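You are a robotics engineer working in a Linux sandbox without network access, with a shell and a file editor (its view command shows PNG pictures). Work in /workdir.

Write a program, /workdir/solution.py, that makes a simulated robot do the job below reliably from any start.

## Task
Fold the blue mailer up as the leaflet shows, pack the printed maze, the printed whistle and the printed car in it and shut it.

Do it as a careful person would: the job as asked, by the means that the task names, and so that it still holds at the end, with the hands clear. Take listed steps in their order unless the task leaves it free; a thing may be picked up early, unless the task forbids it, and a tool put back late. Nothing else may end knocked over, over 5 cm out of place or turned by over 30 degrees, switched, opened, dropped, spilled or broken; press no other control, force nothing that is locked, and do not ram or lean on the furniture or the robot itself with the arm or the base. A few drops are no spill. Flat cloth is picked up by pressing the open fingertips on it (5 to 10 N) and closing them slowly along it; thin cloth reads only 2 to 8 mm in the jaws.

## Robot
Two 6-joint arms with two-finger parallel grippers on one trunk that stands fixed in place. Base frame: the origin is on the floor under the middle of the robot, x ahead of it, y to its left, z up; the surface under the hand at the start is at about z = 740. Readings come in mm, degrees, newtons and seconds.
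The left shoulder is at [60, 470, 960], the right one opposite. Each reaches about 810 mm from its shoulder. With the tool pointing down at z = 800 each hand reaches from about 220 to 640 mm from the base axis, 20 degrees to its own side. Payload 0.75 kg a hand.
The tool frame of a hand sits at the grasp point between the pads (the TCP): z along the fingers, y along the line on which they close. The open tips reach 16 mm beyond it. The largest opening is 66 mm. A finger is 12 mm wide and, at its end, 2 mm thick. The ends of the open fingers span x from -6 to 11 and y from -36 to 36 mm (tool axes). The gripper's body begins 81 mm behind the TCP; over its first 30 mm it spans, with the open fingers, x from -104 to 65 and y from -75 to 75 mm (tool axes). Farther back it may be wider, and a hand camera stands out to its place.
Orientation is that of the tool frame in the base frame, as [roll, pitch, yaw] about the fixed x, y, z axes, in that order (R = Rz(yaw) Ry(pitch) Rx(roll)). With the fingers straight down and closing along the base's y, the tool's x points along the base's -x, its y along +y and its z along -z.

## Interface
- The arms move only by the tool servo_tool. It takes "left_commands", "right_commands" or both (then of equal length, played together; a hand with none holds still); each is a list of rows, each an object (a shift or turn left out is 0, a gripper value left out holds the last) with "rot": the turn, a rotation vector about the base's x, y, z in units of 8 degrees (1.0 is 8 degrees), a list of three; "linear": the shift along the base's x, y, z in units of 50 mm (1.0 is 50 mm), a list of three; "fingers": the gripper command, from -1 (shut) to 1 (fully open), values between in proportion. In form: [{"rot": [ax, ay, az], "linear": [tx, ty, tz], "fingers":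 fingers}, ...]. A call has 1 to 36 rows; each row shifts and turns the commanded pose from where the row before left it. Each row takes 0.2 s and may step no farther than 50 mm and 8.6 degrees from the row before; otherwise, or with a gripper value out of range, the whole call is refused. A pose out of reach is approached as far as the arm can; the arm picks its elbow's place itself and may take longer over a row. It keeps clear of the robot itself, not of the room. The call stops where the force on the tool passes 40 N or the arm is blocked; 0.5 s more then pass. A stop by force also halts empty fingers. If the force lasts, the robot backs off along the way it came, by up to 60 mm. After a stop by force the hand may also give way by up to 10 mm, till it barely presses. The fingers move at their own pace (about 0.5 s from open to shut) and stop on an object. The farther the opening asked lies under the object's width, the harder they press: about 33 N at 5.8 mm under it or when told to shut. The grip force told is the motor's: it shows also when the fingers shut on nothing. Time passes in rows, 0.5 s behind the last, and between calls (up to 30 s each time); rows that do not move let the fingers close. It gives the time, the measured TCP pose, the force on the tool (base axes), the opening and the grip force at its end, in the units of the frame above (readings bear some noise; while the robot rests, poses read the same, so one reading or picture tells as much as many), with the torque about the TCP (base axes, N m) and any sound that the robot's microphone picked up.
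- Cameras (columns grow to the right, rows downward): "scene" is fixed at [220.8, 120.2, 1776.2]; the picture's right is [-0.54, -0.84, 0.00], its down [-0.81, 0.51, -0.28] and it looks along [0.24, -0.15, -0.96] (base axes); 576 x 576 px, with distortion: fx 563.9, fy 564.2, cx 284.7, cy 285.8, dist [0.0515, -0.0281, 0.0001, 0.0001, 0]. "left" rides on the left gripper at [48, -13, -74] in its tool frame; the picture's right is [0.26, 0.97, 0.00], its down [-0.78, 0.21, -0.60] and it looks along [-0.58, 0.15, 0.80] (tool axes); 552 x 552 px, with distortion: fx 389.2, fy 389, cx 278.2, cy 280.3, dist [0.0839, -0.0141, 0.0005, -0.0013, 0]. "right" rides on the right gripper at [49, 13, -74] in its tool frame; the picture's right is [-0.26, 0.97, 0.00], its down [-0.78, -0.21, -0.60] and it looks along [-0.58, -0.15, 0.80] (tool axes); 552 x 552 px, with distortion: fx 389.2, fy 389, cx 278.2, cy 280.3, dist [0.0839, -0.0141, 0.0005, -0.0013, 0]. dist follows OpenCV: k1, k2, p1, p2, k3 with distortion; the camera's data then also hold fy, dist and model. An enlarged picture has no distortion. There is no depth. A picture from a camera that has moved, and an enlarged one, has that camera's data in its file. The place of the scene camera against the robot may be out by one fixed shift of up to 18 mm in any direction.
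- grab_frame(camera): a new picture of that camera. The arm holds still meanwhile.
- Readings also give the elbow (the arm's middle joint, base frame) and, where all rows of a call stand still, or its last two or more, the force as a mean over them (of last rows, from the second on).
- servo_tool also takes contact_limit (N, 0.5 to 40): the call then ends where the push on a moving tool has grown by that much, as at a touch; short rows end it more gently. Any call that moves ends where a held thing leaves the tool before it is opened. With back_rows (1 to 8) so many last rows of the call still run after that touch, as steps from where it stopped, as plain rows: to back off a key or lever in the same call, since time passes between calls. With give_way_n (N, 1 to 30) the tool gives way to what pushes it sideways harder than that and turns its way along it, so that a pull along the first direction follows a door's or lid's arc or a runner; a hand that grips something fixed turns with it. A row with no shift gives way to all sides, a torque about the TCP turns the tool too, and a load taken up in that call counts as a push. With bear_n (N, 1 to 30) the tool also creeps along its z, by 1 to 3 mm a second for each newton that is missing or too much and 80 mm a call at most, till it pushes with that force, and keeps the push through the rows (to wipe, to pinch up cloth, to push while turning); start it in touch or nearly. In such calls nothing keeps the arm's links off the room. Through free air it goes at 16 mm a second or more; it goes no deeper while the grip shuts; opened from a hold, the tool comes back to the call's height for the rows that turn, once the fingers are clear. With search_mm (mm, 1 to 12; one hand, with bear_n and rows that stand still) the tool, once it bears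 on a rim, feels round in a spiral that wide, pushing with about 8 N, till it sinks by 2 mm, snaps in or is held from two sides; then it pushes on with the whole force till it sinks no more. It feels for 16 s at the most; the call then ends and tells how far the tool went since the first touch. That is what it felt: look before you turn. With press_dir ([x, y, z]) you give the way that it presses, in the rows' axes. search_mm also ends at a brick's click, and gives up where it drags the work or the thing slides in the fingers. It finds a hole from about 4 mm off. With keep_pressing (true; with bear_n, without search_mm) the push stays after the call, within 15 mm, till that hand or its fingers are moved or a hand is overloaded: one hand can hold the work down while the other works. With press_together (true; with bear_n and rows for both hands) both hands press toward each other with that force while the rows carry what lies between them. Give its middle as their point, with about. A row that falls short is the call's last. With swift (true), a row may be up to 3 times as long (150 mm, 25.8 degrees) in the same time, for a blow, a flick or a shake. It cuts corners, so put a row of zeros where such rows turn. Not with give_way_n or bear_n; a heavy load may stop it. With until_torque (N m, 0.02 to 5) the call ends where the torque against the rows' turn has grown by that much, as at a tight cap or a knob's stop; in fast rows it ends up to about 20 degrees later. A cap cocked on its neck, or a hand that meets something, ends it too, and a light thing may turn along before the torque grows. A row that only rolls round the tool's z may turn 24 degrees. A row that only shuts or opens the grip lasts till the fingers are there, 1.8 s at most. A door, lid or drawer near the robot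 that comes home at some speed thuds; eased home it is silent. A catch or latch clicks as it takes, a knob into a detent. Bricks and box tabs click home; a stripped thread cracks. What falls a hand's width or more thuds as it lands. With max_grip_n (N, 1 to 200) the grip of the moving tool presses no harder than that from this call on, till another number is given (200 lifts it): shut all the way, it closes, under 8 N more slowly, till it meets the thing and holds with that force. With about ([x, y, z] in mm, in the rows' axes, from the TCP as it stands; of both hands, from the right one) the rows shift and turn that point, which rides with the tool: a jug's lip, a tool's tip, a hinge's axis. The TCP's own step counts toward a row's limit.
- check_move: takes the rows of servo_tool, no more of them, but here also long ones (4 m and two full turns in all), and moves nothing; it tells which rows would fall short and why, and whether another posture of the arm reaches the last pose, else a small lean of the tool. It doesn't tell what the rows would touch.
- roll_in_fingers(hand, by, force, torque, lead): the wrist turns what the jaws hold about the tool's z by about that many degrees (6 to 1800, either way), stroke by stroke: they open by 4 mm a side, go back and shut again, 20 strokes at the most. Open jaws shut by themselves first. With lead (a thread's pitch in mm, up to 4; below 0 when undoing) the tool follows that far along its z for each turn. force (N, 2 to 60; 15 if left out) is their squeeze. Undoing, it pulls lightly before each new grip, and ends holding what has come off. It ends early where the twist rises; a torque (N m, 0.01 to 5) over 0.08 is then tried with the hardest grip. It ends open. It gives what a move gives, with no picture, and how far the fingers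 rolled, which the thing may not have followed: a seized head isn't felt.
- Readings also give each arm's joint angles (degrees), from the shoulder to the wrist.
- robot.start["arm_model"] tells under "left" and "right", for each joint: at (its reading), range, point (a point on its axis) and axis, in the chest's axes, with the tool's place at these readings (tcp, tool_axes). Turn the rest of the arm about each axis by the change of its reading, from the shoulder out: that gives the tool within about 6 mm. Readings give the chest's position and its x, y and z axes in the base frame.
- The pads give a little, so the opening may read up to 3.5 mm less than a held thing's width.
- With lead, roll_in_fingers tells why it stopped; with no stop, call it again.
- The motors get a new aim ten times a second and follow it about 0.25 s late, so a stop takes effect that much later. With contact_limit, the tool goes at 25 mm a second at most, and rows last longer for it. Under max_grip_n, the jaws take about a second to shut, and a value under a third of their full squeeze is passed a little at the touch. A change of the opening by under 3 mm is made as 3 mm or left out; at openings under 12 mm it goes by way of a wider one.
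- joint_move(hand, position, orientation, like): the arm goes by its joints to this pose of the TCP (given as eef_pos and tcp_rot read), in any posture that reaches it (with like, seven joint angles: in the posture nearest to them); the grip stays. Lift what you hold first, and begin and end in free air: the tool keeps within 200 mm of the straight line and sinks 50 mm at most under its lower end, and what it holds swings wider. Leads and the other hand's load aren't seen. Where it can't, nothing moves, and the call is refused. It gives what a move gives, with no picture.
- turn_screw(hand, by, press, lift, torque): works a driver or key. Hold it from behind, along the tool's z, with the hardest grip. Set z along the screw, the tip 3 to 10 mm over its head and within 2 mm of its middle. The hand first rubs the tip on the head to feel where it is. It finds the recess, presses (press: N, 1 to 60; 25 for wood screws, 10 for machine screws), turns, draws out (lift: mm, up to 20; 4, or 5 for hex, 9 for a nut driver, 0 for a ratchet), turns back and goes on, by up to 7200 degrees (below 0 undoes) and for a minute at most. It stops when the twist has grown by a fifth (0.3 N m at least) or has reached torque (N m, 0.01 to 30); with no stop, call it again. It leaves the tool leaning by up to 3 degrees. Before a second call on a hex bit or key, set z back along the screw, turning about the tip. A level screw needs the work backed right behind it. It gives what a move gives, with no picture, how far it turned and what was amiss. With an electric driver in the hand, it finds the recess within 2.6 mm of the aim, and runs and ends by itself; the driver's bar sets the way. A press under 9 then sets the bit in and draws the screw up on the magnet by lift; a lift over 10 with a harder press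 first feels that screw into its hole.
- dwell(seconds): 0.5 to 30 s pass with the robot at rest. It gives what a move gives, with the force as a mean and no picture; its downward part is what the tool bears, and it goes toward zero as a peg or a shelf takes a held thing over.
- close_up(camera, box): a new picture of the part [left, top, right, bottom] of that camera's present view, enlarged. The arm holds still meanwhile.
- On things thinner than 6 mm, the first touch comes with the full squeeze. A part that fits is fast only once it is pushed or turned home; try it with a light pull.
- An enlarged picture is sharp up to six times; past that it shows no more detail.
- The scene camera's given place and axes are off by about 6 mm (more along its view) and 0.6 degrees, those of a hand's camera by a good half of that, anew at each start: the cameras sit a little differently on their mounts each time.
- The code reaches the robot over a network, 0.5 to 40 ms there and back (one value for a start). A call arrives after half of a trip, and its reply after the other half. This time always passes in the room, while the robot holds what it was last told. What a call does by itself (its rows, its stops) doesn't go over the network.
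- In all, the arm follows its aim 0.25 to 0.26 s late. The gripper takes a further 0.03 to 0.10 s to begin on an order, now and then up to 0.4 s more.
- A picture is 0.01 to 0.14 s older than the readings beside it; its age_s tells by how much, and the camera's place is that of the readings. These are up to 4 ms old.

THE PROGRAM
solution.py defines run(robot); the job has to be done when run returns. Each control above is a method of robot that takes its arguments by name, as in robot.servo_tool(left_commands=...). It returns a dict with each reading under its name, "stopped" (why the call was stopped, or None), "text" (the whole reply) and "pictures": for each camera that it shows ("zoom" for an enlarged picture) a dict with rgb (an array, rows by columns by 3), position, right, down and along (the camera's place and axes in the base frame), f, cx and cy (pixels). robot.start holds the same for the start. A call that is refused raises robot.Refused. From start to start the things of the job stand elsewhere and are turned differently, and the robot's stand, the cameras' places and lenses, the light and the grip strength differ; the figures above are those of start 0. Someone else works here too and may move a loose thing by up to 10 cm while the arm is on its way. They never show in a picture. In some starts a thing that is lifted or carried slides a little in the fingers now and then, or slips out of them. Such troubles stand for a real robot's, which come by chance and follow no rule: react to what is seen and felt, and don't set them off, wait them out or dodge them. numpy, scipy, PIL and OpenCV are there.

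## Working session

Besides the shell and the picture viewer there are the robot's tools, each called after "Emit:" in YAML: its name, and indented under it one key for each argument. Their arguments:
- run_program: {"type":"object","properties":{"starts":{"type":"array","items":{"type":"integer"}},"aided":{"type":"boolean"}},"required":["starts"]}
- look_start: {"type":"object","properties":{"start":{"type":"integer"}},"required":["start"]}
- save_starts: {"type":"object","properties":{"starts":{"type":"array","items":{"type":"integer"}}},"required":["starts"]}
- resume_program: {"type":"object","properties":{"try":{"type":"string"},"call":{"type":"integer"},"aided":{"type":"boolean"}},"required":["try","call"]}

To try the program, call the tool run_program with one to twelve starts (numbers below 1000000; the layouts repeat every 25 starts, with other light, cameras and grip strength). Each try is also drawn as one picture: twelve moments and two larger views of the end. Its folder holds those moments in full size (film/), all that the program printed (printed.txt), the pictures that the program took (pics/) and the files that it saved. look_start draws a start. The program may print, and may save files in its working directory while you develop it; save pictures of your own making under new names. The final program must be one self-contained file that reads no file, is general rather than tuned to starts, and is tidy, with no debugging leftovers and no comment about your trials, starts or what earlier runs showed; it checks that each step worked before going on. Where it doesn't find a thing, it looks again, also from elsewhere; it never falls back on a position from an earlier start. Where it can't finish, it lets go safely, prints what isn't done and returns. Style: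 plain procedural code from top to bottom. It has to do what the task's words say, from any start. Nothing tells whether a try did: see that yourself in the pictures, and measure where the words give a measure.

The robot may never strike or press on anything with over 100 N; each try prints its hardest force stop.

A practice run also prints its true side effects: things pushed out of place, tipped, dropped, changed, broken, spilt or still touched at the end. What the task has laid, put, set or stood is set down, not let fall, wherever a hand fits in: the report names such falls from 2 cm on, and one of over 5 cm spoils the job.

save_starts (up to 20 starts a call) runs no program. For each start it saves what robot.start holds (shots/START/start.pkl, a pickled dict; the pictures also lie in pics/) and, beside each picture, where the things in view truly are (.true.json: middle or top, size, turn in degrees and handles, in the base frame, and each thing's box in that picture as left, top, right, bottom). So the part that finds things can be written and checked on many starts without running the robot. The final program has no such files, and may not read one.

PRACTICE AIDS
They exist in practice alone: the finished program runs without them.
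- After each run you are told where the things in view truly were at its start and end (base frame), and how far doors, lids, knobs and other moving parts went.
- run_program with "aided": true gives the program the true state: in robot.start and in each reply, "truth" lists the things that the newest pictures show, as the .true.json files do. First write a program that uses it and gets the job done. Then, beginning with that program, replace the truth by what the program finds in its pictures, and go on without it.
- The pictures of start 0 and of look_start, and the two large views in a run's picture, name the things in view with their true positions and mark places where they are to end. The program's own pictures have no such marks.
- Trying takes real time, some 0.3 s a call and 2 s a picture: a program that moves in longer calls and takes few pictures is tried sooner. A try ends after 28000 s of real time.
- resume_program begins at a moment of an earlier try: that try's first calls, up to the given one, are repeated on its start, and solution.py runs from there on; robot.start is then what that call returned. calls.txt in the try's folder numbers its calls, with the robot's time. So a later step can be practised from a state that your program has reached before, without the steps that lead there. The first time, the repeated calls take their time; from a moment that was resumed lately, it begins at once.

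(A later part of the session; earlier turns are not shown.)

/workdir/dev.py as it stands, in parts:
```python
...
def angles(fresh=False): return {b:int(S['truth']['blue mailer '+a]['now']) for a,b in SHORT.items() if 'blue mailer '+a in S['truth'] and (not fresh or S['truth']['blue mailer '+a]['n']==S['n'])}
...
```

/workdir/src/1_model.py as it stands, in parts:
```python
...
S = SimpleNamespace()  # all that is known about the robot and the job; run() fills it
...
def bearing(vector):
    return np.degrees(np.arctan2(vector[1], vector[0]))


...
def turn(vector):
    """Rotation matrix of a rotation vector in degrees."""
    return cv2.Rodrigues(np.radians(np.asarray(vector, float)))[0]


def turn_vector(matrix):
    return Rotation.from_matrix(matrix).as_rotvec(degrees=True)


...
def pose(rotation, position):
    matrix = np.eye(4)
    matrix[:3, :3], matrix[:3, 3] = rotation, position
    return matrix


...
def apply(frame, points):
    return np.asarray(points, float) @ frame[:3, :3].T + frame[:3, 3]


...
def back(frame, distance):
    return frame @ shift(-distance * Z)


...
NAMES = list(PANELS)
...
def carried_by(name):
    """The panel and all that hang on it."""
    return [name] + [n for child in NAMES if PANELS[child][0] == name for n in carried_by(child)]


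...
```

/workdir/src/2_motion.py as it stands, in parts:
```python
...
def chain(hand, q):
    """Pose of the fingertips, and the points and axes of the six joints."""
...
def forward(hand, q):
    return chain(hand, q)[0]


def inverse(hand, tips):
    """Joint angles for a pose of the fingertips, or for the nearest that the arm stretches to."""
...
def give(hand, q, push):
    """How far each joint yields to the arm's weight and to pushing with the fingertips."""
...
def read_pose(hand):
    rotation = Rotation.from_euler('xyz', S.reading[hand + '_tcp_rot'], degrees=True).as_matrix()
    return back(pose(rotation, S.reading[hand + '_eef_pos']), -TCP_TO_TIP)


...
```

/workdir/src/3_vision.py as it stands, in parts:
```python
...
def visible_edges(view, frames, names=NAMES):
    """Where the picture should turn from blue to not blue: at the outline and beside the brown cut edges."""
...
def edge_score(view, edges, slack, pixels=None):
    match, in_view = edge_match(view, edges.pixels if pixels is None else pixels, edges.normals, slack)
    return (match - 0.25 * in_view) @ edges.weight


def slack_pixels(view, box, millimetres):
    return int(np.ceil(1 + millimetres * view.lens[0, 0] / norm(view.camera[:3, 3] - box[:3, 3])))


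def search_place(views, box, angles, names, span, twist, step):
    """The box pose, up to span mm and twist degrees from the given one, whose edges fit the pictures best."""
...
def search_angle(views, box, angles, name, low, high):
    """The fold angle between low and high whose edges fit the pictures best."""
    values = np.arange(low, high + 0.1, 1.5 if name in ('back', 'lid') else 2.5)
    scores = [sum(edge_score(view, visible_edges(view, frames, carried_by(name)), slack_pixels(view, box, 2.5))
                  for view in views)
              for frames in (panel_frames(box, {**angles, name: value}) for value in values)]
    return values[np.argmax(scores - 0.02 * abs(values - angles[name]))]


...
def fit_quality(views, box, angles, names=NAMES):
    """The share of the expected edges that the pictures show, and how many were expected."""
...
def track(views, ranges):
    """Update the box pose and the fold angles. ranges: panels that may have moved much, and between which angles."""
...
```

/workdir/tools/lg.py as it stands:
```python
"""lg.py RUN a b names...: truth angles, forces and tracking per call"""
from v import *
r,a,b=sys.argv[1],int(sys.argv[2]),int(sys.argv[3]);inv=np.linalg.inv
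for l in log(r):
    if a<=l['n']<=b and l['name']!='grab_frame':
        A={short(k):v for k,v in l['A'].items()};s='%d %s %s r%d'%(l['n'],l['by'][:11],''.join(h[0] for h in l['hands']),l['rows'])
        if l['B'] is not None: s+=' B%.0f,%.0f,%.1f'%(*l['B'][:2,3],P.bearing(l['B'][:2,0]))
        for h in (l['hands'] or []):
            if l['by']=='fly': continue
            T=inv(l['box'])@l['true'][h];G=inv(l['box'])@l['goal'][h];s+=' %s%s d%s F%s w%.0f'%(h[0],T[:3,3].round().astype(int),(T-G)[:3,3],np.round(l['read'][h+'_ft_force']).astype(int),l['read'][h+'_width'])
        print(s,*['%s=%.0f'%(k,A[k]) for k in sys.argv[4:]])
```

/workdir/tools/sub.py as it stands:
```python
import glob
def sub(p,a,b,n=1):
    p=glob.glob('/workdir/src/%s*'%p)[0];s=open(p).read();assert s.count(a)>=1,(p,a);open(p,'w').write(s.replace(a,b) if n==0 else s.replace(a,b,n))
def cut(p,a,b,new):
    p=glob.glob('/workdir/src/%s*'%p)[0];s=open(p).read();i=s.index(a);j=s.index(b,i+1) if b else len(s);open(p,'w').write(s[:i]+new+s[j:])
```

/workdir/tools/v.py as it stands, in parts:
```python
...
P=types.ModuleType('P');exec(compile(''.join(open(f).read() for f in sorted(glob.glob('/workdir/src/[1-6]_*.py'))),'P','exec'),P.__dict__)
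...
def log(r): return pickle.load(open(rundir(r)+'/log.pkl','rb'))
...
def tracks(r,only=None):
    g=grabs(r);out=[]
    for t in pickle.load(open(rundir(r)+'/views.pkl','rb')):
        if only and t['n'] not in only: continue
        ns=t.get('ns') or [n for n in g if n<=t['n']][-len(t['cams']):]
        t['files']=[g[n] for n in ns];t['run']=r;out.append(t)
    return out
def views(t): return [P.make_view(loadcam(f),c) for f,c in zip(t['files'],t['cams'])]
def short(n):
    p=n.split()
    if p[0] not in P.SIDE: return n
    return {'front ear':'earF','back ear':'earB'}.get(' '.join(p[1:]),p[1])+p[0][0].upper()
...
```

```bash
cd /workdir && python3 tools/lg.py 068 331 372 outerL topL innerL earFL earBL back front; python3 tools/v.py 068 356 378; grep -n "def side2" -A45 exp/s4.py
```

```text
331 fly l r10 B396,-98,1.0 outerL=0 topL=1 innerL=0 earFL=90 earBL=91 back=87 front=88
332 pry l r4 B396,-98,1.0 l[-11 202  12] d[-1.5 -1.3 -0.6] F[ 1 -1  2] w66 outerL=0 topL=1 innerL=0 earFL=90 earBL=91 back=87 front=88
333 pry l r3 B396,-98,1.0 l[-12 202   4] d[-1.7 -1.2 -0.9] F[-1  2  8] w66 outerL=0 topL=1 innerL=0 earFL=90 earBL=91 back=87 front=88
334 pry l r2 B396,-98,1.0 l[-12 203   4] d[-1.7 -1.1 -1. ] F[-2  2 12] w66 outerL=0 topL=1 innerL=0 earFL=90 earBL=91 back=87 front=88
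335 pry l r5 B396,-98,1.0 l[ -9 196   3] d[ 1.1  2.3 -0.4] F[-7 10  7] w66 outerL=0 topL=1 innerL=0 earFL=90 earBL=91 back=87 front=88
336 pry lr r2 B396,-98,1.0 l[ -9 194   4] d[ 0.9 -1.   0.1] F[-6 17  8] w66 r[-53 -48   3] d[-3.4 -0.9 -1.1] F[ 3 -3 28] w66 outerL=0 topL=1 innerL=0 earFL=90 earBL=91 back=87 front=88
337 pry l r8 B396,-98,1.0 l[-10 175  47] d[ 0.1 -3.8 -1.6] F[ 2  8 -2] w66 outerL=-0 topL=15 innerL=32 earFL=90 earBL=91 back=87 front=88
338 pry  r0 B396,-98,1.1 outerL=0 topL=15 innerL=37 earFL=89 earBL=91 back=87 front=88
339 pry lr r1 B396,-98,1.1 l[ -9 181  46] d[ 0.8  0.  -3.9] F[ 7 -7 -4] w66 r[-53 -48   3] d[-3.7 -1.  -1. ] F[-3 -1 26] w66 outerL=6 topL=6 innerL=26 earFL=89 earBL=91 back=87 front=88
340 pry l r7 B396,-98,1.0 l[-10 202  94] d[-0.1  0.  -3.2] F[ 6 -8 -3] w66 outerL=0 topL=0 innerL=17 earFL=89 earBL=91 back=87 front=88
341 fly l r7 B396,-98,1.1 outerL=0 topL=0 innerL=17 earFL=89 earBL=91 back=87 front=88
343 fly l r13 B396,-98,1.1 outerL=0 topL=0 innerL=17 earFL=89 earBL=91 back=87 front=88
345 fly l r5 B396,-98,1.0 outerL=0 topL=0 innerL=17 earFL=89 earBL=91 back=87 front=88
346 lift_side l r4 B396,-98,1.0 l[ -9 228  37] d[ 0.8 -1.  -2. ] F[-5  2  4] w66 outerL=0 topL=0 innerL=17 earFL=89 earBL=91 back=87 front=88
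347 lift_side l r28 B396,-98,1.1 l[ -8 134  40] d[ 1.8  1.4 -4.6] F[-6  6  1] w66 outerL=16 topL=2 innerL=18 earFL=89 earBL=91 back=87 front=88
348 lift_side l r9 B396,-98,1.0 l[ -9 103  69] d[ 1.  -2.1 -2.1] F[ 0  2 -7] w66 outerL=54 topL=1 innerL=17 earFL=89 earBL=91 back=87 front=88
349 lift_side l r8 B396,-98,1.0 l[-10  69  81] d[-0.5 -1.8  1.7] F[-9 12  3] w66 outerL=90 topL=1 innerL=17 earFL=90 earBL=91 back=87 front=88
350 lift_side  r0 B397,-98,1.0 outerL=90 topL=1 innerL=17 earFL=91 earBL=91 back=87 front=88
351 lift_side l r8 B397,-98,1.0 l[-10 111  65] d[-0.5 -0.9 -2.4] F[ 2 -3  2] w66 outerL=51 topL=1 innerL=17 earFL=90 earBL=91 back=87 front=88
352 lift_side l r6 B397,-98,1.0 l[-11 179 124] d[-1.  -0.2 -1.8] F[ 6 -5 -5] w66 outerL=51 topL=1 innerL=17 earFL=90 earBL=91 back=87 front=88
353 fly l r17 B397,-98,1.0 outerL=51 topL=1 innerL=17 earFL=90 earBL=91 back=87 front=88
355 fly l r6 B397,-98,1.0 outerL=51 topL=1 innerL=17 earFL=90 earBL=91 back=87 front=88
357 fly l r6 B396,-98,1.0 outerL=51 topL=1 innerL=17 earFL=90 earBL=91 back=87 front=88
359 fly l r11 B396,-98,1.0 outerL=51 topL=1 innerL=17 earFL=90 earBL=91 back=87 front=88
361 fly l r29 B396,-98,1.0 outerL=51 topL=1 innerL=17 earFL=90 earBL=91 back=87 front=88
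362 roll_side l r4 B396,-98,1.0 l[-20 223  80] d[ 0.3 -0.7 -2.1] F[ 1 -1  3] w66 outerL=51 topL=1 innerL=17 earFL=90 earBL=91 back=87 front=88
363 roll_side l r33 B396,-98,1.0 l[-7 72 66] d[ 2.7 -2.5  3.9] F[-8 13  2] w66 outerL=90 topL=47 innerL=43 earFL=90 earBL=91 back=87 front=88
364 roll_side l r4 B396,-98,1.0 l[-6 67 56] d[ 4.  -2.4  5.8] F[-10  18   6] w57 outerL=90 topL=57 innerL=44 earFL=91 earBL=91 back=87 front=88
365 roll_side l r3 B397,-99,0.6 l[-5 70 44] d[ 4.5 -1.2  5.1] F[ 3 -3  5] w50 outerL=90 topL=71 innerL=46 earFL=93 earBL=93 back=87 front=88
366 roll_side l r3 B397,-99,0.5 l[-6 74 31] d[ 4.  -1.   1.6] F[ 3 -3  4] w42 outerL=90 topL=88 innerL=46 earFL=91 earBL=91 back=87 front=88
367 roll_side l r3 B397,-99,0.3 l[-5 79 28] d[ 4.9 -0.7  5.4] F[ 3 -4  2] w30 outerL=90 topL=99 innerL=50 earFL=91 earBL=91 back=87 front=88
368 retreat l r36 B401,-117,0.7 l[-15 169  99] d[ 3.  -5.3 13.6] F[ 8 -9 -2] w31 outerL=52 topL=54 innerL=25 earFL=89 earBL=90 back=86 front=88
369 retreat l r13 B400,-117,0.6 l[-18 225 141] d[ 2.6 -4.4 15.3] F[ 0  1 -5] w31 outerL=52 topL=54 innerL=25 earFL=89 earBL=90 back=86 front=88
370 fly l r23 B400,-117,0.6 outerL=52 topL=54 innerL=25 earFL=89 earBL=90 back=86 front=88
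371 jump  r0 B400,-117,0.6 outerL=52 topL=54 innerL=25 earFL=89 earBL=90 back=86 front=88
372 retreat r r13 B401,-117,0.7 r[-44 -41  92] d[4.8 4.1 6.7] F[-1 -1 -5] w66 outerL=52 topL=54 innerL=25 earFL=89 earBL=90 back=86 front=88
91:def side2(h):
92-    s=SIDE[h];B=box();d=s*V
93-    def P(w,z,t,width): return pose(np.array([-12,s*(93.2+w),z])+width/2*(d*cd(t)-Z*sd(t)),-d*sd(t)-Z*cd(t),U+d*np.clip(w/200,0,.35),B)
94-    fly(h,P(105,130,8,66),1);go1(h,[P(100,88,10,66)],step=12)
95-    go1(h,[P(78,86,12,66),P(50,92,12,66),P(25,100,12,66),P(0,104,12,66)],step=6);show('up',h)
96-    C=lambda g,r:(-3-r*sd(g)-1.5*cd(g)*0,66.7+r*cd(g))
97-    for G in ((15,30,45),(60,75,90),):
98-        go1(h,[P(*C(g,38+g/9),12-g/22,66) for g in G],step=6);show('curl',h)
99-    for g,width in ((105,56),(120,50),(135,42),(150,32),(162,23),(172,16)):
100-        w,z=C(g,48);go1(h,[P(w-2,z,8 if g<160 else 3,width)],step=4,f=width/33-1);show('pinch%d'%g,h)
101-    T=pose([-12,s*90,16],-Z,U,B);go1(h,[T],step=3);go1(h,[T]*4,f=-1,p=[0,0,-8],max_grip_n=15);show('shut',h)
102-    go1(h,[T]*3,p=[0,0,-14]);show('down',h)
103-    go1(h,[T]*3,f=0,max_grip_n=200);show('open',h);go1(h,[up(T,100)])
104-
105-def nip(h,e,dwell=30):
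106-    s=SIDE[h];B=box()
107-    if e<0: z,x,zt,uo=[sd(4),0,-cd(4)],-s*V,30,-62.5
108-    else: z,x,zt,uo=[sd(12)*cd(25),-s*cd(12)*cd(25),-sd(25)],-Z,36,63
109-    def P(v,w):
110-        R=frame(z,x);y=R[:,1]*np.sign(R[0,1])*-e;return pose(np.array([uo,s*v,zt])+y*w/2,z,x,B)
111-    fly(h,back(P(150,40),70),40/33-1);go1(h,[P(150,40)],step=12)
112-    go1(h,[P(100,40)],step=6);show('nip',h);go1(h,[P(68,40)],step=4);show('nip',h)
113-    for v,w in ((62,34),(60,28)): go1(h,[P(v,w)]*2,f=w/33-1);show('nip',h)
114-    zoom(app(B,[e*40,s*80,40]),130);wait(dwell)
115-    go1(h,[P(68,40)],f=40/33-1);go1(h,[P(120,40)],step=6);go1(h,[back(P(120,40),70)],step=15);show('off',h)
116-def front():
117-    h='right'
118-    hold('left',at('left',[0,32,0],(32,5,-20)),25)
119-    pry2('right',(-59,-40),(-1,0),65,42,9,(0,1,0),9,25,.5)
120-    P,F=wallpose((-59,-52),(-1,0),65,(0,1,0),10,15);a0=ang()['front']
121-    go1(h,[P(a0,12)],step=8);arc(h,P,F,[a0,50,90]);arc(h,P,None,[90,33])
122-    unhold('left',110);hold('left',at('left',[30,150,0],(30,0,180)),24)
123-    P,F=wallpose((-59,-20),(-1,0),65,(-.35,1,0),W=40);go1(h,[P(33,6)]*3,step=6,f=40/33-1);arc(h,P,F,[33,70,105,145]);go1(h,[P(150)],p=[0,0,-10])
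124-    wait(25);show('held',h);arc(h,P,None,[150,76]);go1(h,[up(P(74),50)],step=12);show('off',h);park(h,-1)
125-
126-def hold3(h,force=22):
127-    T=at(h,[-48,45,2],(8,-5,102));fly(h,up(T,95),1);go1(h,[up(T,12)],step=15);go1(h,[up(T,2)],step=4);go1(h,[up(T,2)],p=[0,0,-force]);show('hold',h)
128-
129-def nip2(h,e,top=156,dwell=15):
130-    B=box();s=SIDE[h]
131-    def P(a,out=0,gap=None):
132-        I=lambda A,V:np.interp(a,A,V)
133-        o=(I([85,150],[65,68]),I([110,150],[10,22]),I([55,150],[-110,-126])) if e>0 else (32,0,95)
134-        z=I([20,150],[41,37]) if e>0 else I([20,150],[28,22]);r=I([55,120],[44,31 if e>0 else 36])
135-        p=np.array([e*59,s*89.8,z])+r*np.array([-e*sd(a),s*cd(a),0])+(I([55,85],[5,3])+out)*np.array([e*cd(a),s*sd(a),0])
136-        R=orient(s,*o);y=R[:,1]*np.sign(R[0,1])*e
```

View /workdir/view/a.png

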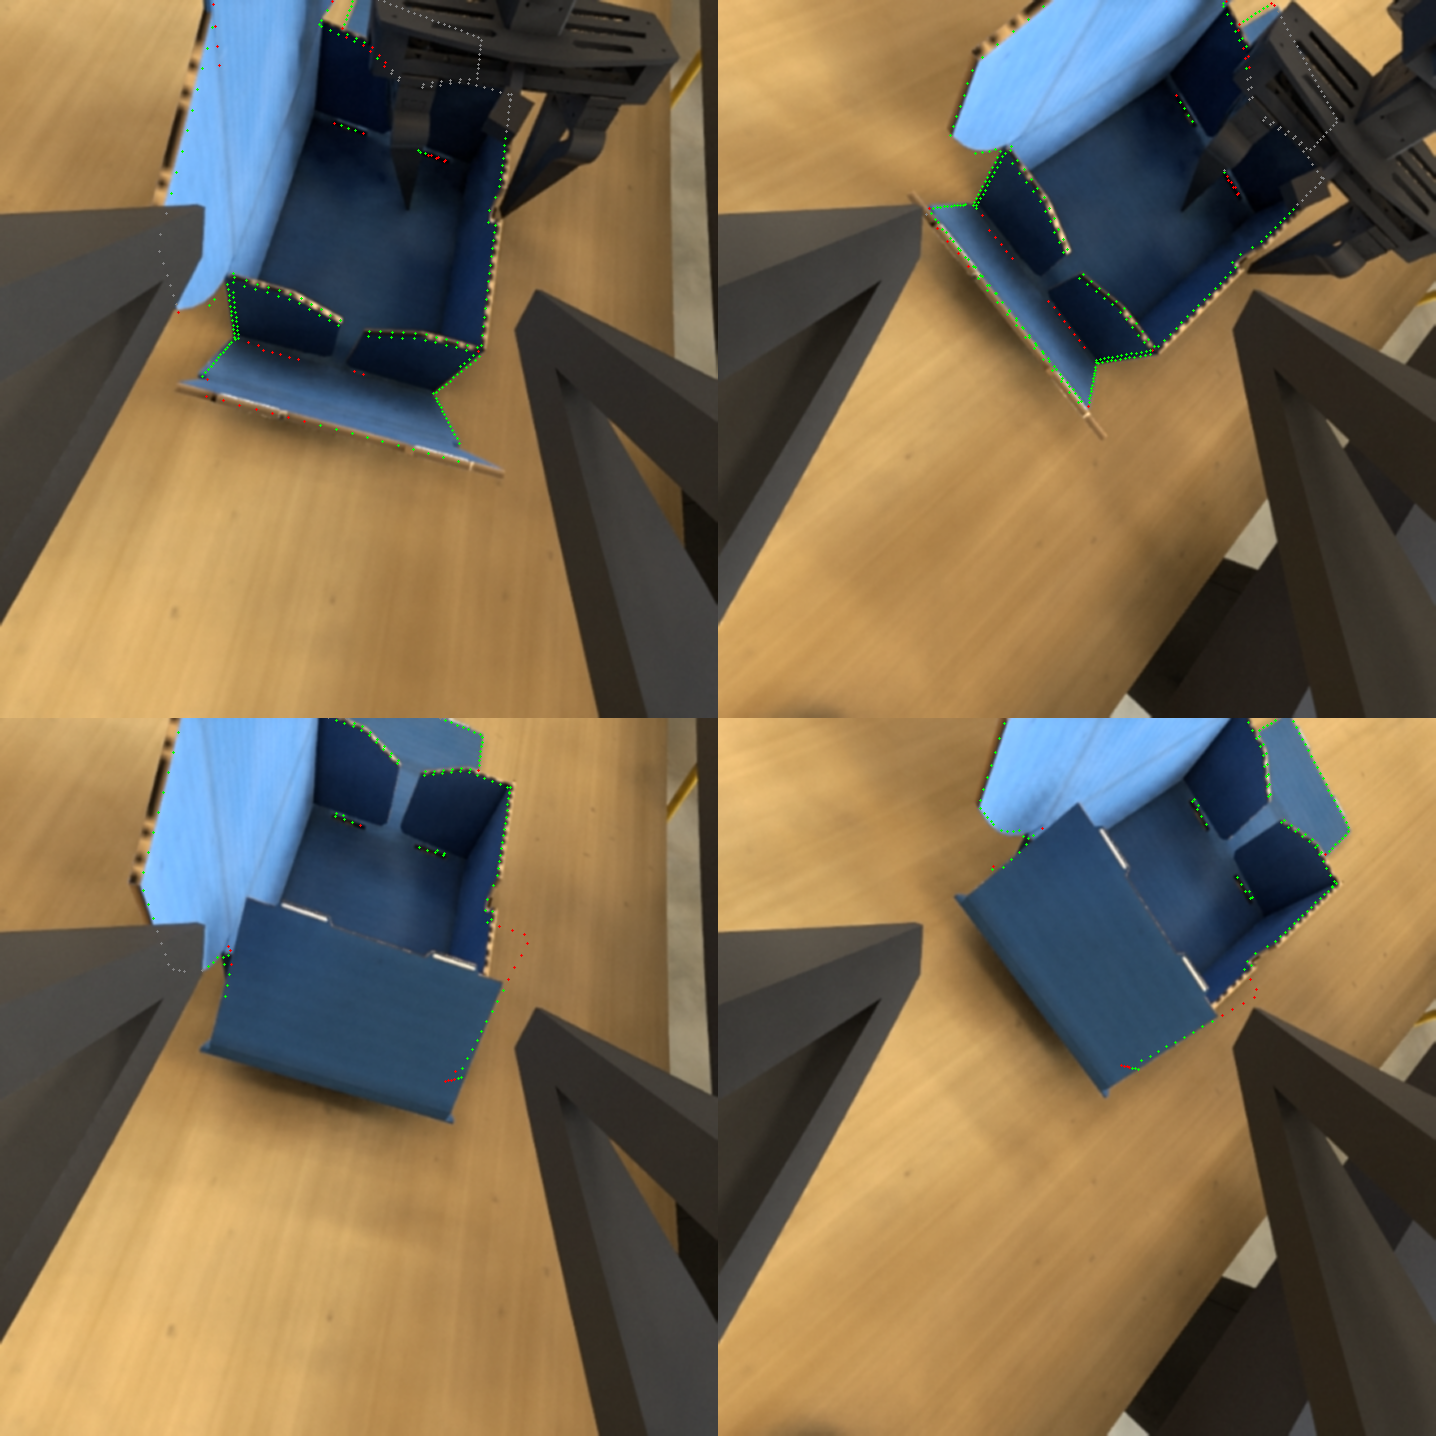

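```bash
cd /workdir/tools && cat > t2.py <<'E'
from v import *
np.set_printoptions(precision=2)
D=[];G=[];TT=[];DR=[];E=[];ID=[]
for r in sys.argv[1:]:
  for l in log(r):
    if r=='068' and l['n']>366: continue
    if l['name']!='servo_tool': continue
    for h in l['hands']:
        P.S.reading=l['read'];T=P.read_pose(h);q=P.inverse(h,T);qc=P.inverse(h,P.back(l['cmd'][h],-16))
        tips,pts,spin=P.chain(h,q);tcp=P.back(tips,16)[:3,3]
        tau=(np.cross(spin,tcp-pts)@np.array(l['read'][h+'_ft_force'])/1000+spin@np.array(l['read'][h+'_moment']))
        w=np.cross(spin,P.apply(tips,-106*P.Z)-pts)[:,2];w[1]+=np.cross(spin[1],pts[2]+pts[3]/2-1.5*pts[1])[2];w[2]+=np.cross(spin[2],(pts[3]-pts[2])/2)[2]
        D.append(qc-q);G.append(w*8.83/1000);TT.append(tau);DR.append(l['drift'][h]);ID.append((r,l['n'],l['by'],h));E.append(P.inverse(h,l['goal'][h])-q-l['off'][h])
D,G,TT,DR,E=map(np.array,(D,G,TT,DR,E));print(len(D))
for j in range(6):
    A=np.c_[TT[:,j],G[:,j],np.ones(len(D))];x=np.linalg.lstsq(A,D[:,j],rcond=None)[0];print(j,'K=%.2f sag %.3f c %.2f'%(-1/x[0],x[1],x[2]),'res %.2f of %.2f'%((D[:,j]-A@x).std(),D[:,j].std()))
free=np.array([i[2] in('fly',) for i in ID])
for j in range(6):
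    m=free&(abs(DR[:,j])>.99);y=D[m,j];A=np.c_[DR[m,j],DR[m,j]*abs(G[m,j]),G[m,j],np.ones(m.sum())];x=np.linalg.lstsq(A,y,rcond=None)[0]
    print(j,m.sum(),x,'res %.2f'%(y-A@x).std(),'now %.2f'%np.sqrt((E[m,j]**2).mean()),'|G| %.1f..%.1f'%(abs(G[m,j]).min(),abs(G[m,j]).max()))
E
python3 t2.py 066 067 068
```

```text
295
0 K=4.73 sag 0.000 c -0.01 res 0.26 of 0.33
1 K=3.74 sag 0.002 c -0.94 res 0.85 of 1.32
2 K=6.06 sag 0.079 c 0.04 res 0.39 of 0.64
3 K=2.35 sag 0.711 c -0.10 res 0.60 of 0.66
4 K=18.74 sag 0.119 c -0.01 res 0.45 of 0.46
5 K=1.19 sag -0.000 c 0.02 res 0.63 of 0.63
0 114 [ 0.21  0.    0.   -0.03] res 0.16 now 0.17 |G| 0.0..0.0
1 113 [0.62 0.08 0.2  0.13] res 0.24 now 0.29 |G| 2.7..10.5
2 115 [0.34 0.05 0.18 0.35] res 0.35 now 0.35 |G| 1.4..4.3
3 113 [ 0.2   0.18  0.66 -0.02] res 0.58 now 0.59 |G| 0.0..0.7
4 114 [ 0.37 -0.3   0.03 -0.02] res 0.36 now 0.36 |G| 0.0..0.8
5 115 [ 0.27 -0.    0.   -0.07] res 0.68 now 0.68 |G| 0.0..0.0
```

```bash
cd /workdir/tools && cat > t3.py <<'E'
from v import *
from scipy.optimize import least_squares
np.set_printoptions(precision=2)
R=[]
for r in sys.argv[1:]:
  for l in log(r):
    if r=='068' and l['n']>366: continue
    if l['name']!='servo_tool': continue
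    for h in l['hands']:
        P.S.reading=l['read'];T=P.read_pose(h);q=P.inverse(h,T)
        tips,pts,spin=P.chain(h,q);tcp=P.back(tips,16)[:3,3]
        tau=(np.cross(spin,tcp-pts)@np.array(l['read'][h+'_ft_force'])/1000+spin@np.array(l['read'][h+'_moment']))
        w=np.cross(spin,P.apply(tips,-106*P.Z)-pts)[:,2];w[1]+=np.cross(spin[1],pts[2]+pts[3]/2-1.5*pts[1])[2];w[2]+=np.cross(spin[2],(pts[3]-pts[2])/2)[2]
        R.append((h,l['cmd'][h],q,tau,w*8.83/1000,l['drift'][h],l['by'],l['n'],np.array(l['read'][h+'_joint angles'])[[0,1,3,4,5,6]]))
print('q vs read joints',np.std([r[2]-r[8] for r in R],0),np.mean([r[2]-r[8] for r in R],0))
def res(x):
    out=[]
    for h,c,q,tau,g,*_ in R:
        o=x[12:18] if h=='left' else x[18:24];c2=P.pose(P.turn(o[3:])@c[:3,:3],c[:3,3]+o[:3])
        out.append(P.inverse(h,P.back(c2,-16))-q+tau*x[:6]-g*x[6:12])
    return np.array(out)
x=least_squares(lambda x:res(x).ravel(),np.zeros(24),loss='soft_l1',f_scale=.2).x
print('K',1/x[:6],'sag',x[6:12],'off',x[12:18],x[18:]);e=res(x);print(e.std(0),np.median(abs(e),0))
for r,a in list(zip(R,e))[::9]: print(r[7],r[0][0],r[6],a,r[5])
E
python3 t3.py 066 067 068
```

```text
q vs read joints [0.04 0.04 0.06 0.09 0.07 0.09] [-0.01 -0.12  0.12 -0.01  0.    0.05]
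K [ 5.17  3.91  5.9   1.96 21.88  1.04] sag [ 7.47  0.07  0.13  0.3   0.4  10.95] off [ 0.96 -0.41 -1.67 -0.09 -0.01  0.11] [0.37 0.5  1.16 0.   0.09 0.1 ]
[0.26 0.84 0.38 0.5  0.42 0.52] [0.16 0.61 0.21 0.28 0.26 0.29]
4 l fly [ 0.25  1.18 -0.48 -0.05  0.4   0.12] [ 1.    1.   -1.   -0.52  1.    1.  ]
20 r fly [-0.41 -1.57 -0.41  0.46  0.06 -0.35] [-1. -1.  1.  1. -1. -1.]
36 l fly [-0.26  1.53 -1.1   0.31  0.99  0.03] [-1.  1. -1.  1.  1. -1.]
45 l set_down [-0.11  0.14  0.23  0.3  -0.2  -0.22] [-1.  1.  1.  1. -1. -1.]
56 l take [-0.16 -1.39 -0.31  0.15  0.4  -0.02] [-1. -1. -1.  1.  1. -1.]
67 l take [-0.09  0.27  0.14 -0.09 -0.66  0.38] [-1.  1.  1.  1. -1.  1.]
76 l set_aside [ 0.06 -0.85 -0.2   0.34  0.06  0.06] [-1. -1. -1.  1.  1.  1.]
86 l bear_down [ 0.01 -0.03  0.26  0.15 -0.63  0.25] [ 1.  1.  1.  1. -1. -1.]
94 r drag [-0.25 -1.4  -0.04 -0.01 -0.2  -0.06] [-1. -1.  1.  1. -1. -1.]
104 l bear_down [ 0.27  0.58 -0.35  0.13 -0.12  0.05] [ 1.  1. -1.  1. -1. -1.]
115 r pry [ 0.05 -0.56 -0.86  0.02  0.37 -0.1 ] [ 1.  1.  1.  1. -1. -1.]
124 r fly [ 0.04 -1.01  0.01  0.16 -0.51  0.56] [ 1. -1.  1.  1. -1.  1.]
134 r fly [-0.22 -0.6   0.24  0.98 -0.53  0.08] [-1. -1.  1.  1. -1.  1.]
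148 l retreat [-0.02 -1.02  0.08  0.65  0.09 -0.54] [ 1. -1. -1. -1.  1.  1.]
157 r bear_down [ 0.06  0.27  0.31  1.01 -0.56 -1.26] [ 1.    1.    0.18  1.   -1.   -1.  ]
165 r fly [ 0.24 -1.19  0.22 -0.36 -0.49  0.91] [ 1. -1.  1. -1. -1.  1.]
176 r fly [ 0.23 -0.99 -0.26 -0.56 -0.29  0.29] [ 1. -1. -1. -1. -1.  1.]
189 l fly [ 0.28  0.88 -0.75 -0.41  0.26  0.62] [ 1.  1. -1. -1.  1.  1.]
200 r pry [-0.16  0.23  0.21 -0.09 -0.31  0.3 ] [-0.62  1.    1.   -1.   -1.    1.  ]
208 r pry [-0.09 -1.11 -0.22  0.11  0.26 -0.68] [ 1. -1. -1.  1.  1. -1.]
218 r pry [-0.61  0.52  0.04 -0.64  0.    0.18] [-1.  1. -1.  1.  1. -1.]
229 r bend_front [-0.32 -0.9  -0.36 -0.36  0.36 -0.04] [-1. -1. -1. -1.  1. -1.]
241 l hold [ 0.13 -0.09 -0.03  0.01  0.18  0.79] [-1.  1.  1.  1.  1.  1.]
252 r bend_front [-0.46  0.34 -0.15 -0.3  -0.06 -0.09] [-1.  1. -1. -1. -1.  1.]
264 r fold_ear [ 0.18  0.04 -0.2  -0.86 -0.34  0.63] [ 1.  1. -1. -1. -1.  1.]
277 r fold_ear [-0.55 -1.21  0.23 -0.27  0.34  0.02] [-1. -1.  1. -1.  1. -1.]
288 r bear_down [ 0.04  0.15  0.08 -0.43 -0.19  0.19] [ 1.  1.  1.  1. -1. -1.]
300 l fold_ear [-0.22 -1.43  0.28  0.47  0.22 -0.24] [-1. -1.  1. -1.  1.  1.]
313 l fly [ 0.1   0.75 -0.13 -0.29  0.7  -0.26] [ 1.  1. -1. -1.  1. -1.]
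325 l straighten [-0.48  0.77  0.05  0.42  0.62 -0.5 ] [-1.  1. -1.  1.  1. -1.]
336 l pry [ 0.54  0.16  0.37  0.25 -0.65  0.03] [ 1.  1. -1. -1.  1.  1.]
346 l lift_side [-0.15  0.14 -0.19 -0.14  0.21 -0.07] [-1.    1.   -0.97  1.    1.   -1.  ]
359 l fly [-0.42 -0.77  0.14  0.31  0.12 -0.48] [ 1. -1.  1.  1.  1. -1.]
```

```bash
cd /workdir/tools && cat > t4.py <<'E'
from v import *
L={l['n']:l for l in log('068')}
for h in P.SIDE:
    l=L[367];P.S.reading=l['read'];m=P.back(P.read_pose(h),16);print(h,'cmd-measured',(l['cmd'][h]-m)[:3,3],P.turn_vector(l['cmd'][h][:3,:3]@m[:3,:3].T))
    q=P.inverse(h,P.read_pose(h));c=P.back(P.forward(h,q+P.give(h,q,np.zeros(3))),16);print('  sag only',(c-m)[:3,3],P.turn_vector(c[:3,:3]@m[:3,:3].T))
    for n in range(365,376):
        l=L[n];print('  ',n,l['by'],l['hands'],(l['true'][h]-l['goal'][h])[:3,3],P.turn_vector(l['true'][h][:3,:3]@l['goal'][h][:3,:3].T),np.round(l['read'][h+'_ft_force']),l['read'][h+'_gripper_force'])
print(L[367]['read']['text'][:600])
E
python3 t4.py
```

```text
left cmd-measured [ 1.  -5.4 23.7] [-2.9 -1.5 -0.1]
  sag only [ 3.8 -5.5 20.5] [-1.7 -1.2  0. ]
   365 roll_side ['left'] [ 4.5 -1.1  5.1] [ 0.1 -0.5  0.1] [ 3. -3.  5.] 1.1
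   366 roll_side ['left'] [ 4.  -0.9  1.6] [ 0.1 -0.4  0.2] [ 3. -3.  4.] 1.0
   367 roll_side ['left'] [ 4.9 -0.6  5.4] [ 0.4 -0.2  0.1] [ 3. -4.  2.] 3.4
   368 retreat ['left'] [ 3.1 -5.2 13.6] [-1.2 -1.   0.4] [ 8. -9. -2.] 0.1
   369 retreat ['left'] [ 2.6 -4.3 15.3] [-1.  -1.4  0.1] [ 0.  1. -5.] 0.0
   370 fly ['left'] [ 4.4 -2.8 15.8] [1.7 0.6 0.1] [ 8. -3.  0.] 0.0
   371 jump [] [-0.9 -0.1 -3.7] [ 0.6  0.7 -0. ] [ 3. -1.  2.] 0.2
   372 retreat ['right'] [-0.6  0.4 -0.6] [-0.   0.1  0.1] [ 3. -2.  1.] 0.1
   373 fly ['right'] [-0.9  0.6 -0.9] [-0.   0.1  0.1] [ 2. -1.  1.] 0.0
   374 jump [] [-0.9  0.7 -1. ] [-0.   0.1  0.1] [ 2. -1.  1.] 0.1
   375 fly ['left'] [ 1.3 -0.1 -0.9] [0.2 0.2 0. ] [-7.  5.  2.] 0.0
right cmd-measured [-10.9 -10.8 -21.8] [-2.4  2.2 -0.1]
  sag only [ 4.4  4.3 11.1] [ 1.1 -1.1 -0. ]
   365 roll_side ['left'] [-2.8 -2.2 -0.9] [-0.3 -0.   1.2] [ 0.  0. 29.] 0.0
   366 roll_side ['left'] [-2.8 -2.3 -0.9] [-0.3 -0.   1.1] [-0. -0. 30.] 0.1
   367 roll_side ['left'] [-2.5 -2.8 -0.3] [-0.4 -0.1  1.1] [-2. -2.  7.] 0.1
   368 retreat ['left'] [ 1.3 -0.1  3. ] [ 0.1 -0.3 -0.2] [-1. -1.  2.] 0.0
   369 retreat ['left'] [1.2 0.  2.8] [ 0.1 -0.3 -0.2] [-0. -1.  2.] 0.0
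   370 fly ['left'] [1.  0.3 2. ] [ 0.1 -0.3 -0.2] [-0. -0.  2.] 0.1
   371 jump [] [0.9 0.3 1.9] [ 0.1 -0.3 -0.2] [-1.  0.  2.] 0.0
   372 retreat ['right'] [4.7 4.2 6.7] [ 0.6 -0.8 -0.4] [-1. -1. -5.] 0.2
   373 fly ['right'] [3.  5.2 7.3] [0.8 0.6 0.1] [ 8.  4. -2.] 0.0
   374 jump [] [-0.7  0.2 -2.9] [-0.1  0.6  0.1] [4. 2. 4.] 0.0
   375 fly ['left'] [-0.2 -0.3 -0.5] [ 0.   0.1 -0.1] [-1.  0. -0.] 0.1
clock: 897.1
left_eef_pos: [389.3, -20.7, 787.3]
left_tcp_rot: [169.9, 0.8, 1.8]
left_ft_force: [2.6, -4.0, 2.5]
left_moment: [0.0, -0.01, 0.0]
left_width: 30.2
left_gripper_force: 3.4
left_joint angles: [54.0, 55.0, 0.0, 54.3, 7.1, 62.9, -126.9]
left_elbow: [224.9, 243.8, 1083.2]
right_eef_pos: [347.8, -148.5, 762.9]
right_tcp_rot: [-176.9, -10.0, 101.1]
right_ft_force: [-2.2, -1.9, 7.1]
right_moment: [0.19, -0.41, -0.07]
right_width: 65.4
right_gripper_force: 0.1
right_joint angles: [43.5, 33.4, 0.0, 103.3, 15.4, 41.5, 110.7]
right_elbow: [216.2, -322.0, 1177.9]
left joints allow a turn abou
```

```bash
cd /workdir/tools && cat > te.py <<'E'
"""te.py RUN[:n,n].. : re-run the tracker on saved views, print errors against truth"""
from v import *
import time
inv=np.linalg.inv
def ev(t,verbose=False):
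    V=views(t);P.S.box,P.S.angles=t['before'][0],dict(t['before'][1]);t0=time.time()
    if 'fix' in globals(): fix(t)
    ok=P.track(V,t['ranges']);e=inv(t['B'])@P.S.box
    bad=' '.join('%s=%.0f(%.0f)'%(short(n),P.S.angles[n],t['A'][n]) for n in P.NAMES[1:] if abs(P.S.angles[n]-t['A'][n])>(2 if n in t['ranges'] else 4))
    print(t['run'],t['n'],'ok' if ok else 'LOST','%.2f/%d'%P.fit_quality(V,P.S.box,P.S.angles),'e%.0f,%.0f,%.1f'%(*e[:2,3],P.bearing(e[:2,0])),bad,'%.1fs'%(time.time()-t0))
    return V
if __name__=='__main__':
    for a in sys.argv[1:]:
        r,*n=a.split(':')
        for t in tracks(r,[int(x) for x in n[0].split(',')] if n else None): ev(t)
E
cat > t5.py <<'E'
from te import *
t=tracks('068',[356])[0];V=views(t);box,ang=t['before'];ang=dict(ang);R=t['ranges']
moved=[n for name in R for n in P.carried_by(name)];steady=[n for n in P.NAMES if n not in moved]
b=P.search_place(V,box,ang,steady,12,4,3);print((inv(box)@b)[:2,3],P.bearing((inv(box)@b)[:2,0]),P.fit_quality(V,b,ang))
for n,(l,h) in R.items():
    ang[n]=P.search_angle(V,b,ang,n,l,h);print(n,ang[n],P.fit_quality(V,b,ang))
E
python3 t5.py
```

```text
[0. 0.] 1.254564588847735e-16 (np.float64(0.8349900596421471), np.int64(498))
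left outer 50.0 (np.float64(0.8349900596421471), np.int64(498))
left top 15.0 (np.float64(0.8511904761904762), np.int64(499))
left inner 37.5 (np.float64(0.5753012048192772), np.int64(327))
```

```bash
cd /workdir/tools && python3 - <<'E'
from sub import *
sub('3',"""    scores = [sum(edge_score(view, visible_edges(view, frames, carried_by(name)), slack_pixels(view, box, 2.5))
                  for view in views)
""","""    scores = [sum(edge_score(view, visible_edges(view, frames), slack_pixels(view, box, 2.5)) for view in views)
""")
E
python3 te.py 067 068
```

```text
067 83 ok 0.96/475 e-3,0,0.4  0.4s
067 100 ok 0.94/446 e-3,-1,0.5  0.4s
067 111 ok 0.95/442 e-2,-1,0.4  0.4s
067 125 ok 0.89/579 e-4,-2,0.4  0.7s
067 137 ok 0.95/343 e-3,-1,0.4  0.4s
067 147 ok 0.90/402 e-4,-1,0.4  0.7s
067 166 ok 0.93/450 e-4,-1,0.5  0.4s
067 177 ok 0.94/488 e-3,-1,0.4  0.4s
067 186 ok 0.82/570 e-4,-0,0.4 earBL=-0(-10) earBR=-1(-10) 0.6s
067 198 ok 0.84/316 e-2,-0,0.1 earBL=-0(-10) earBR=-1(-10) 0.4s
067 212 ok 0.84/340 e-1,1,0.3 front=3(6) earBL=-0(-10) earBR=-1(-10) 0.5s
067 226 ok 0.78/360 e-2,1,0.3 earBL=-1(-10) earBR=-1(-10) 0.5s
067 237 ok 0.81/352 e-1,0,0.3 earBL=-1(-10) earBR=-1(-10) 0.5s
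067 249 ok 0.79/429 e-2,-0,0.2 earBL=-1(-10) earBR=-1(-10) 0.4s
067 261 ok 0.89/617 e-1,1,-0.0 earBL=-1(-10) earBR=-2(-10) 0.8s
068 272 ok 0.91/531 e-1,0,-0.1 earBL=-1(-10) 0.8s
068 282 ok 0.89/579 e-3,-1,0.3 earBL=-1(-10) 0.8s
068 294 ok 0.81/404 e-1,1,0.6 earBL=-1(-10) 0.4s
068 304 ok 0.89/388 e-3,2,0.1  0.8s
068 314 ok 0.85/457 e-2,1,0.2  0.8s
068 322 ok 0.90/433 e-3,2,0.1  0.5s
068 330 ok 0.92/445 e-2,1,0.2  0.4s
068 344 ok 0.90/479 e-2,1,0.5 topL=15(0) innerL=3(17) 1.1s
068 356 ok 0.86/513 e-3,-0,0.0 topL=16(1) innerL=3(17) 1.1s
068 360 ok 0.83/1166 e-3,0,0.0 topL=16(1) innerL=3(17) 2.2s
068 378 ok 0.80/352 e-4,-1,-0.0 outerL=72(52) topL=14(54) innerL=4(25) 1.2s
```

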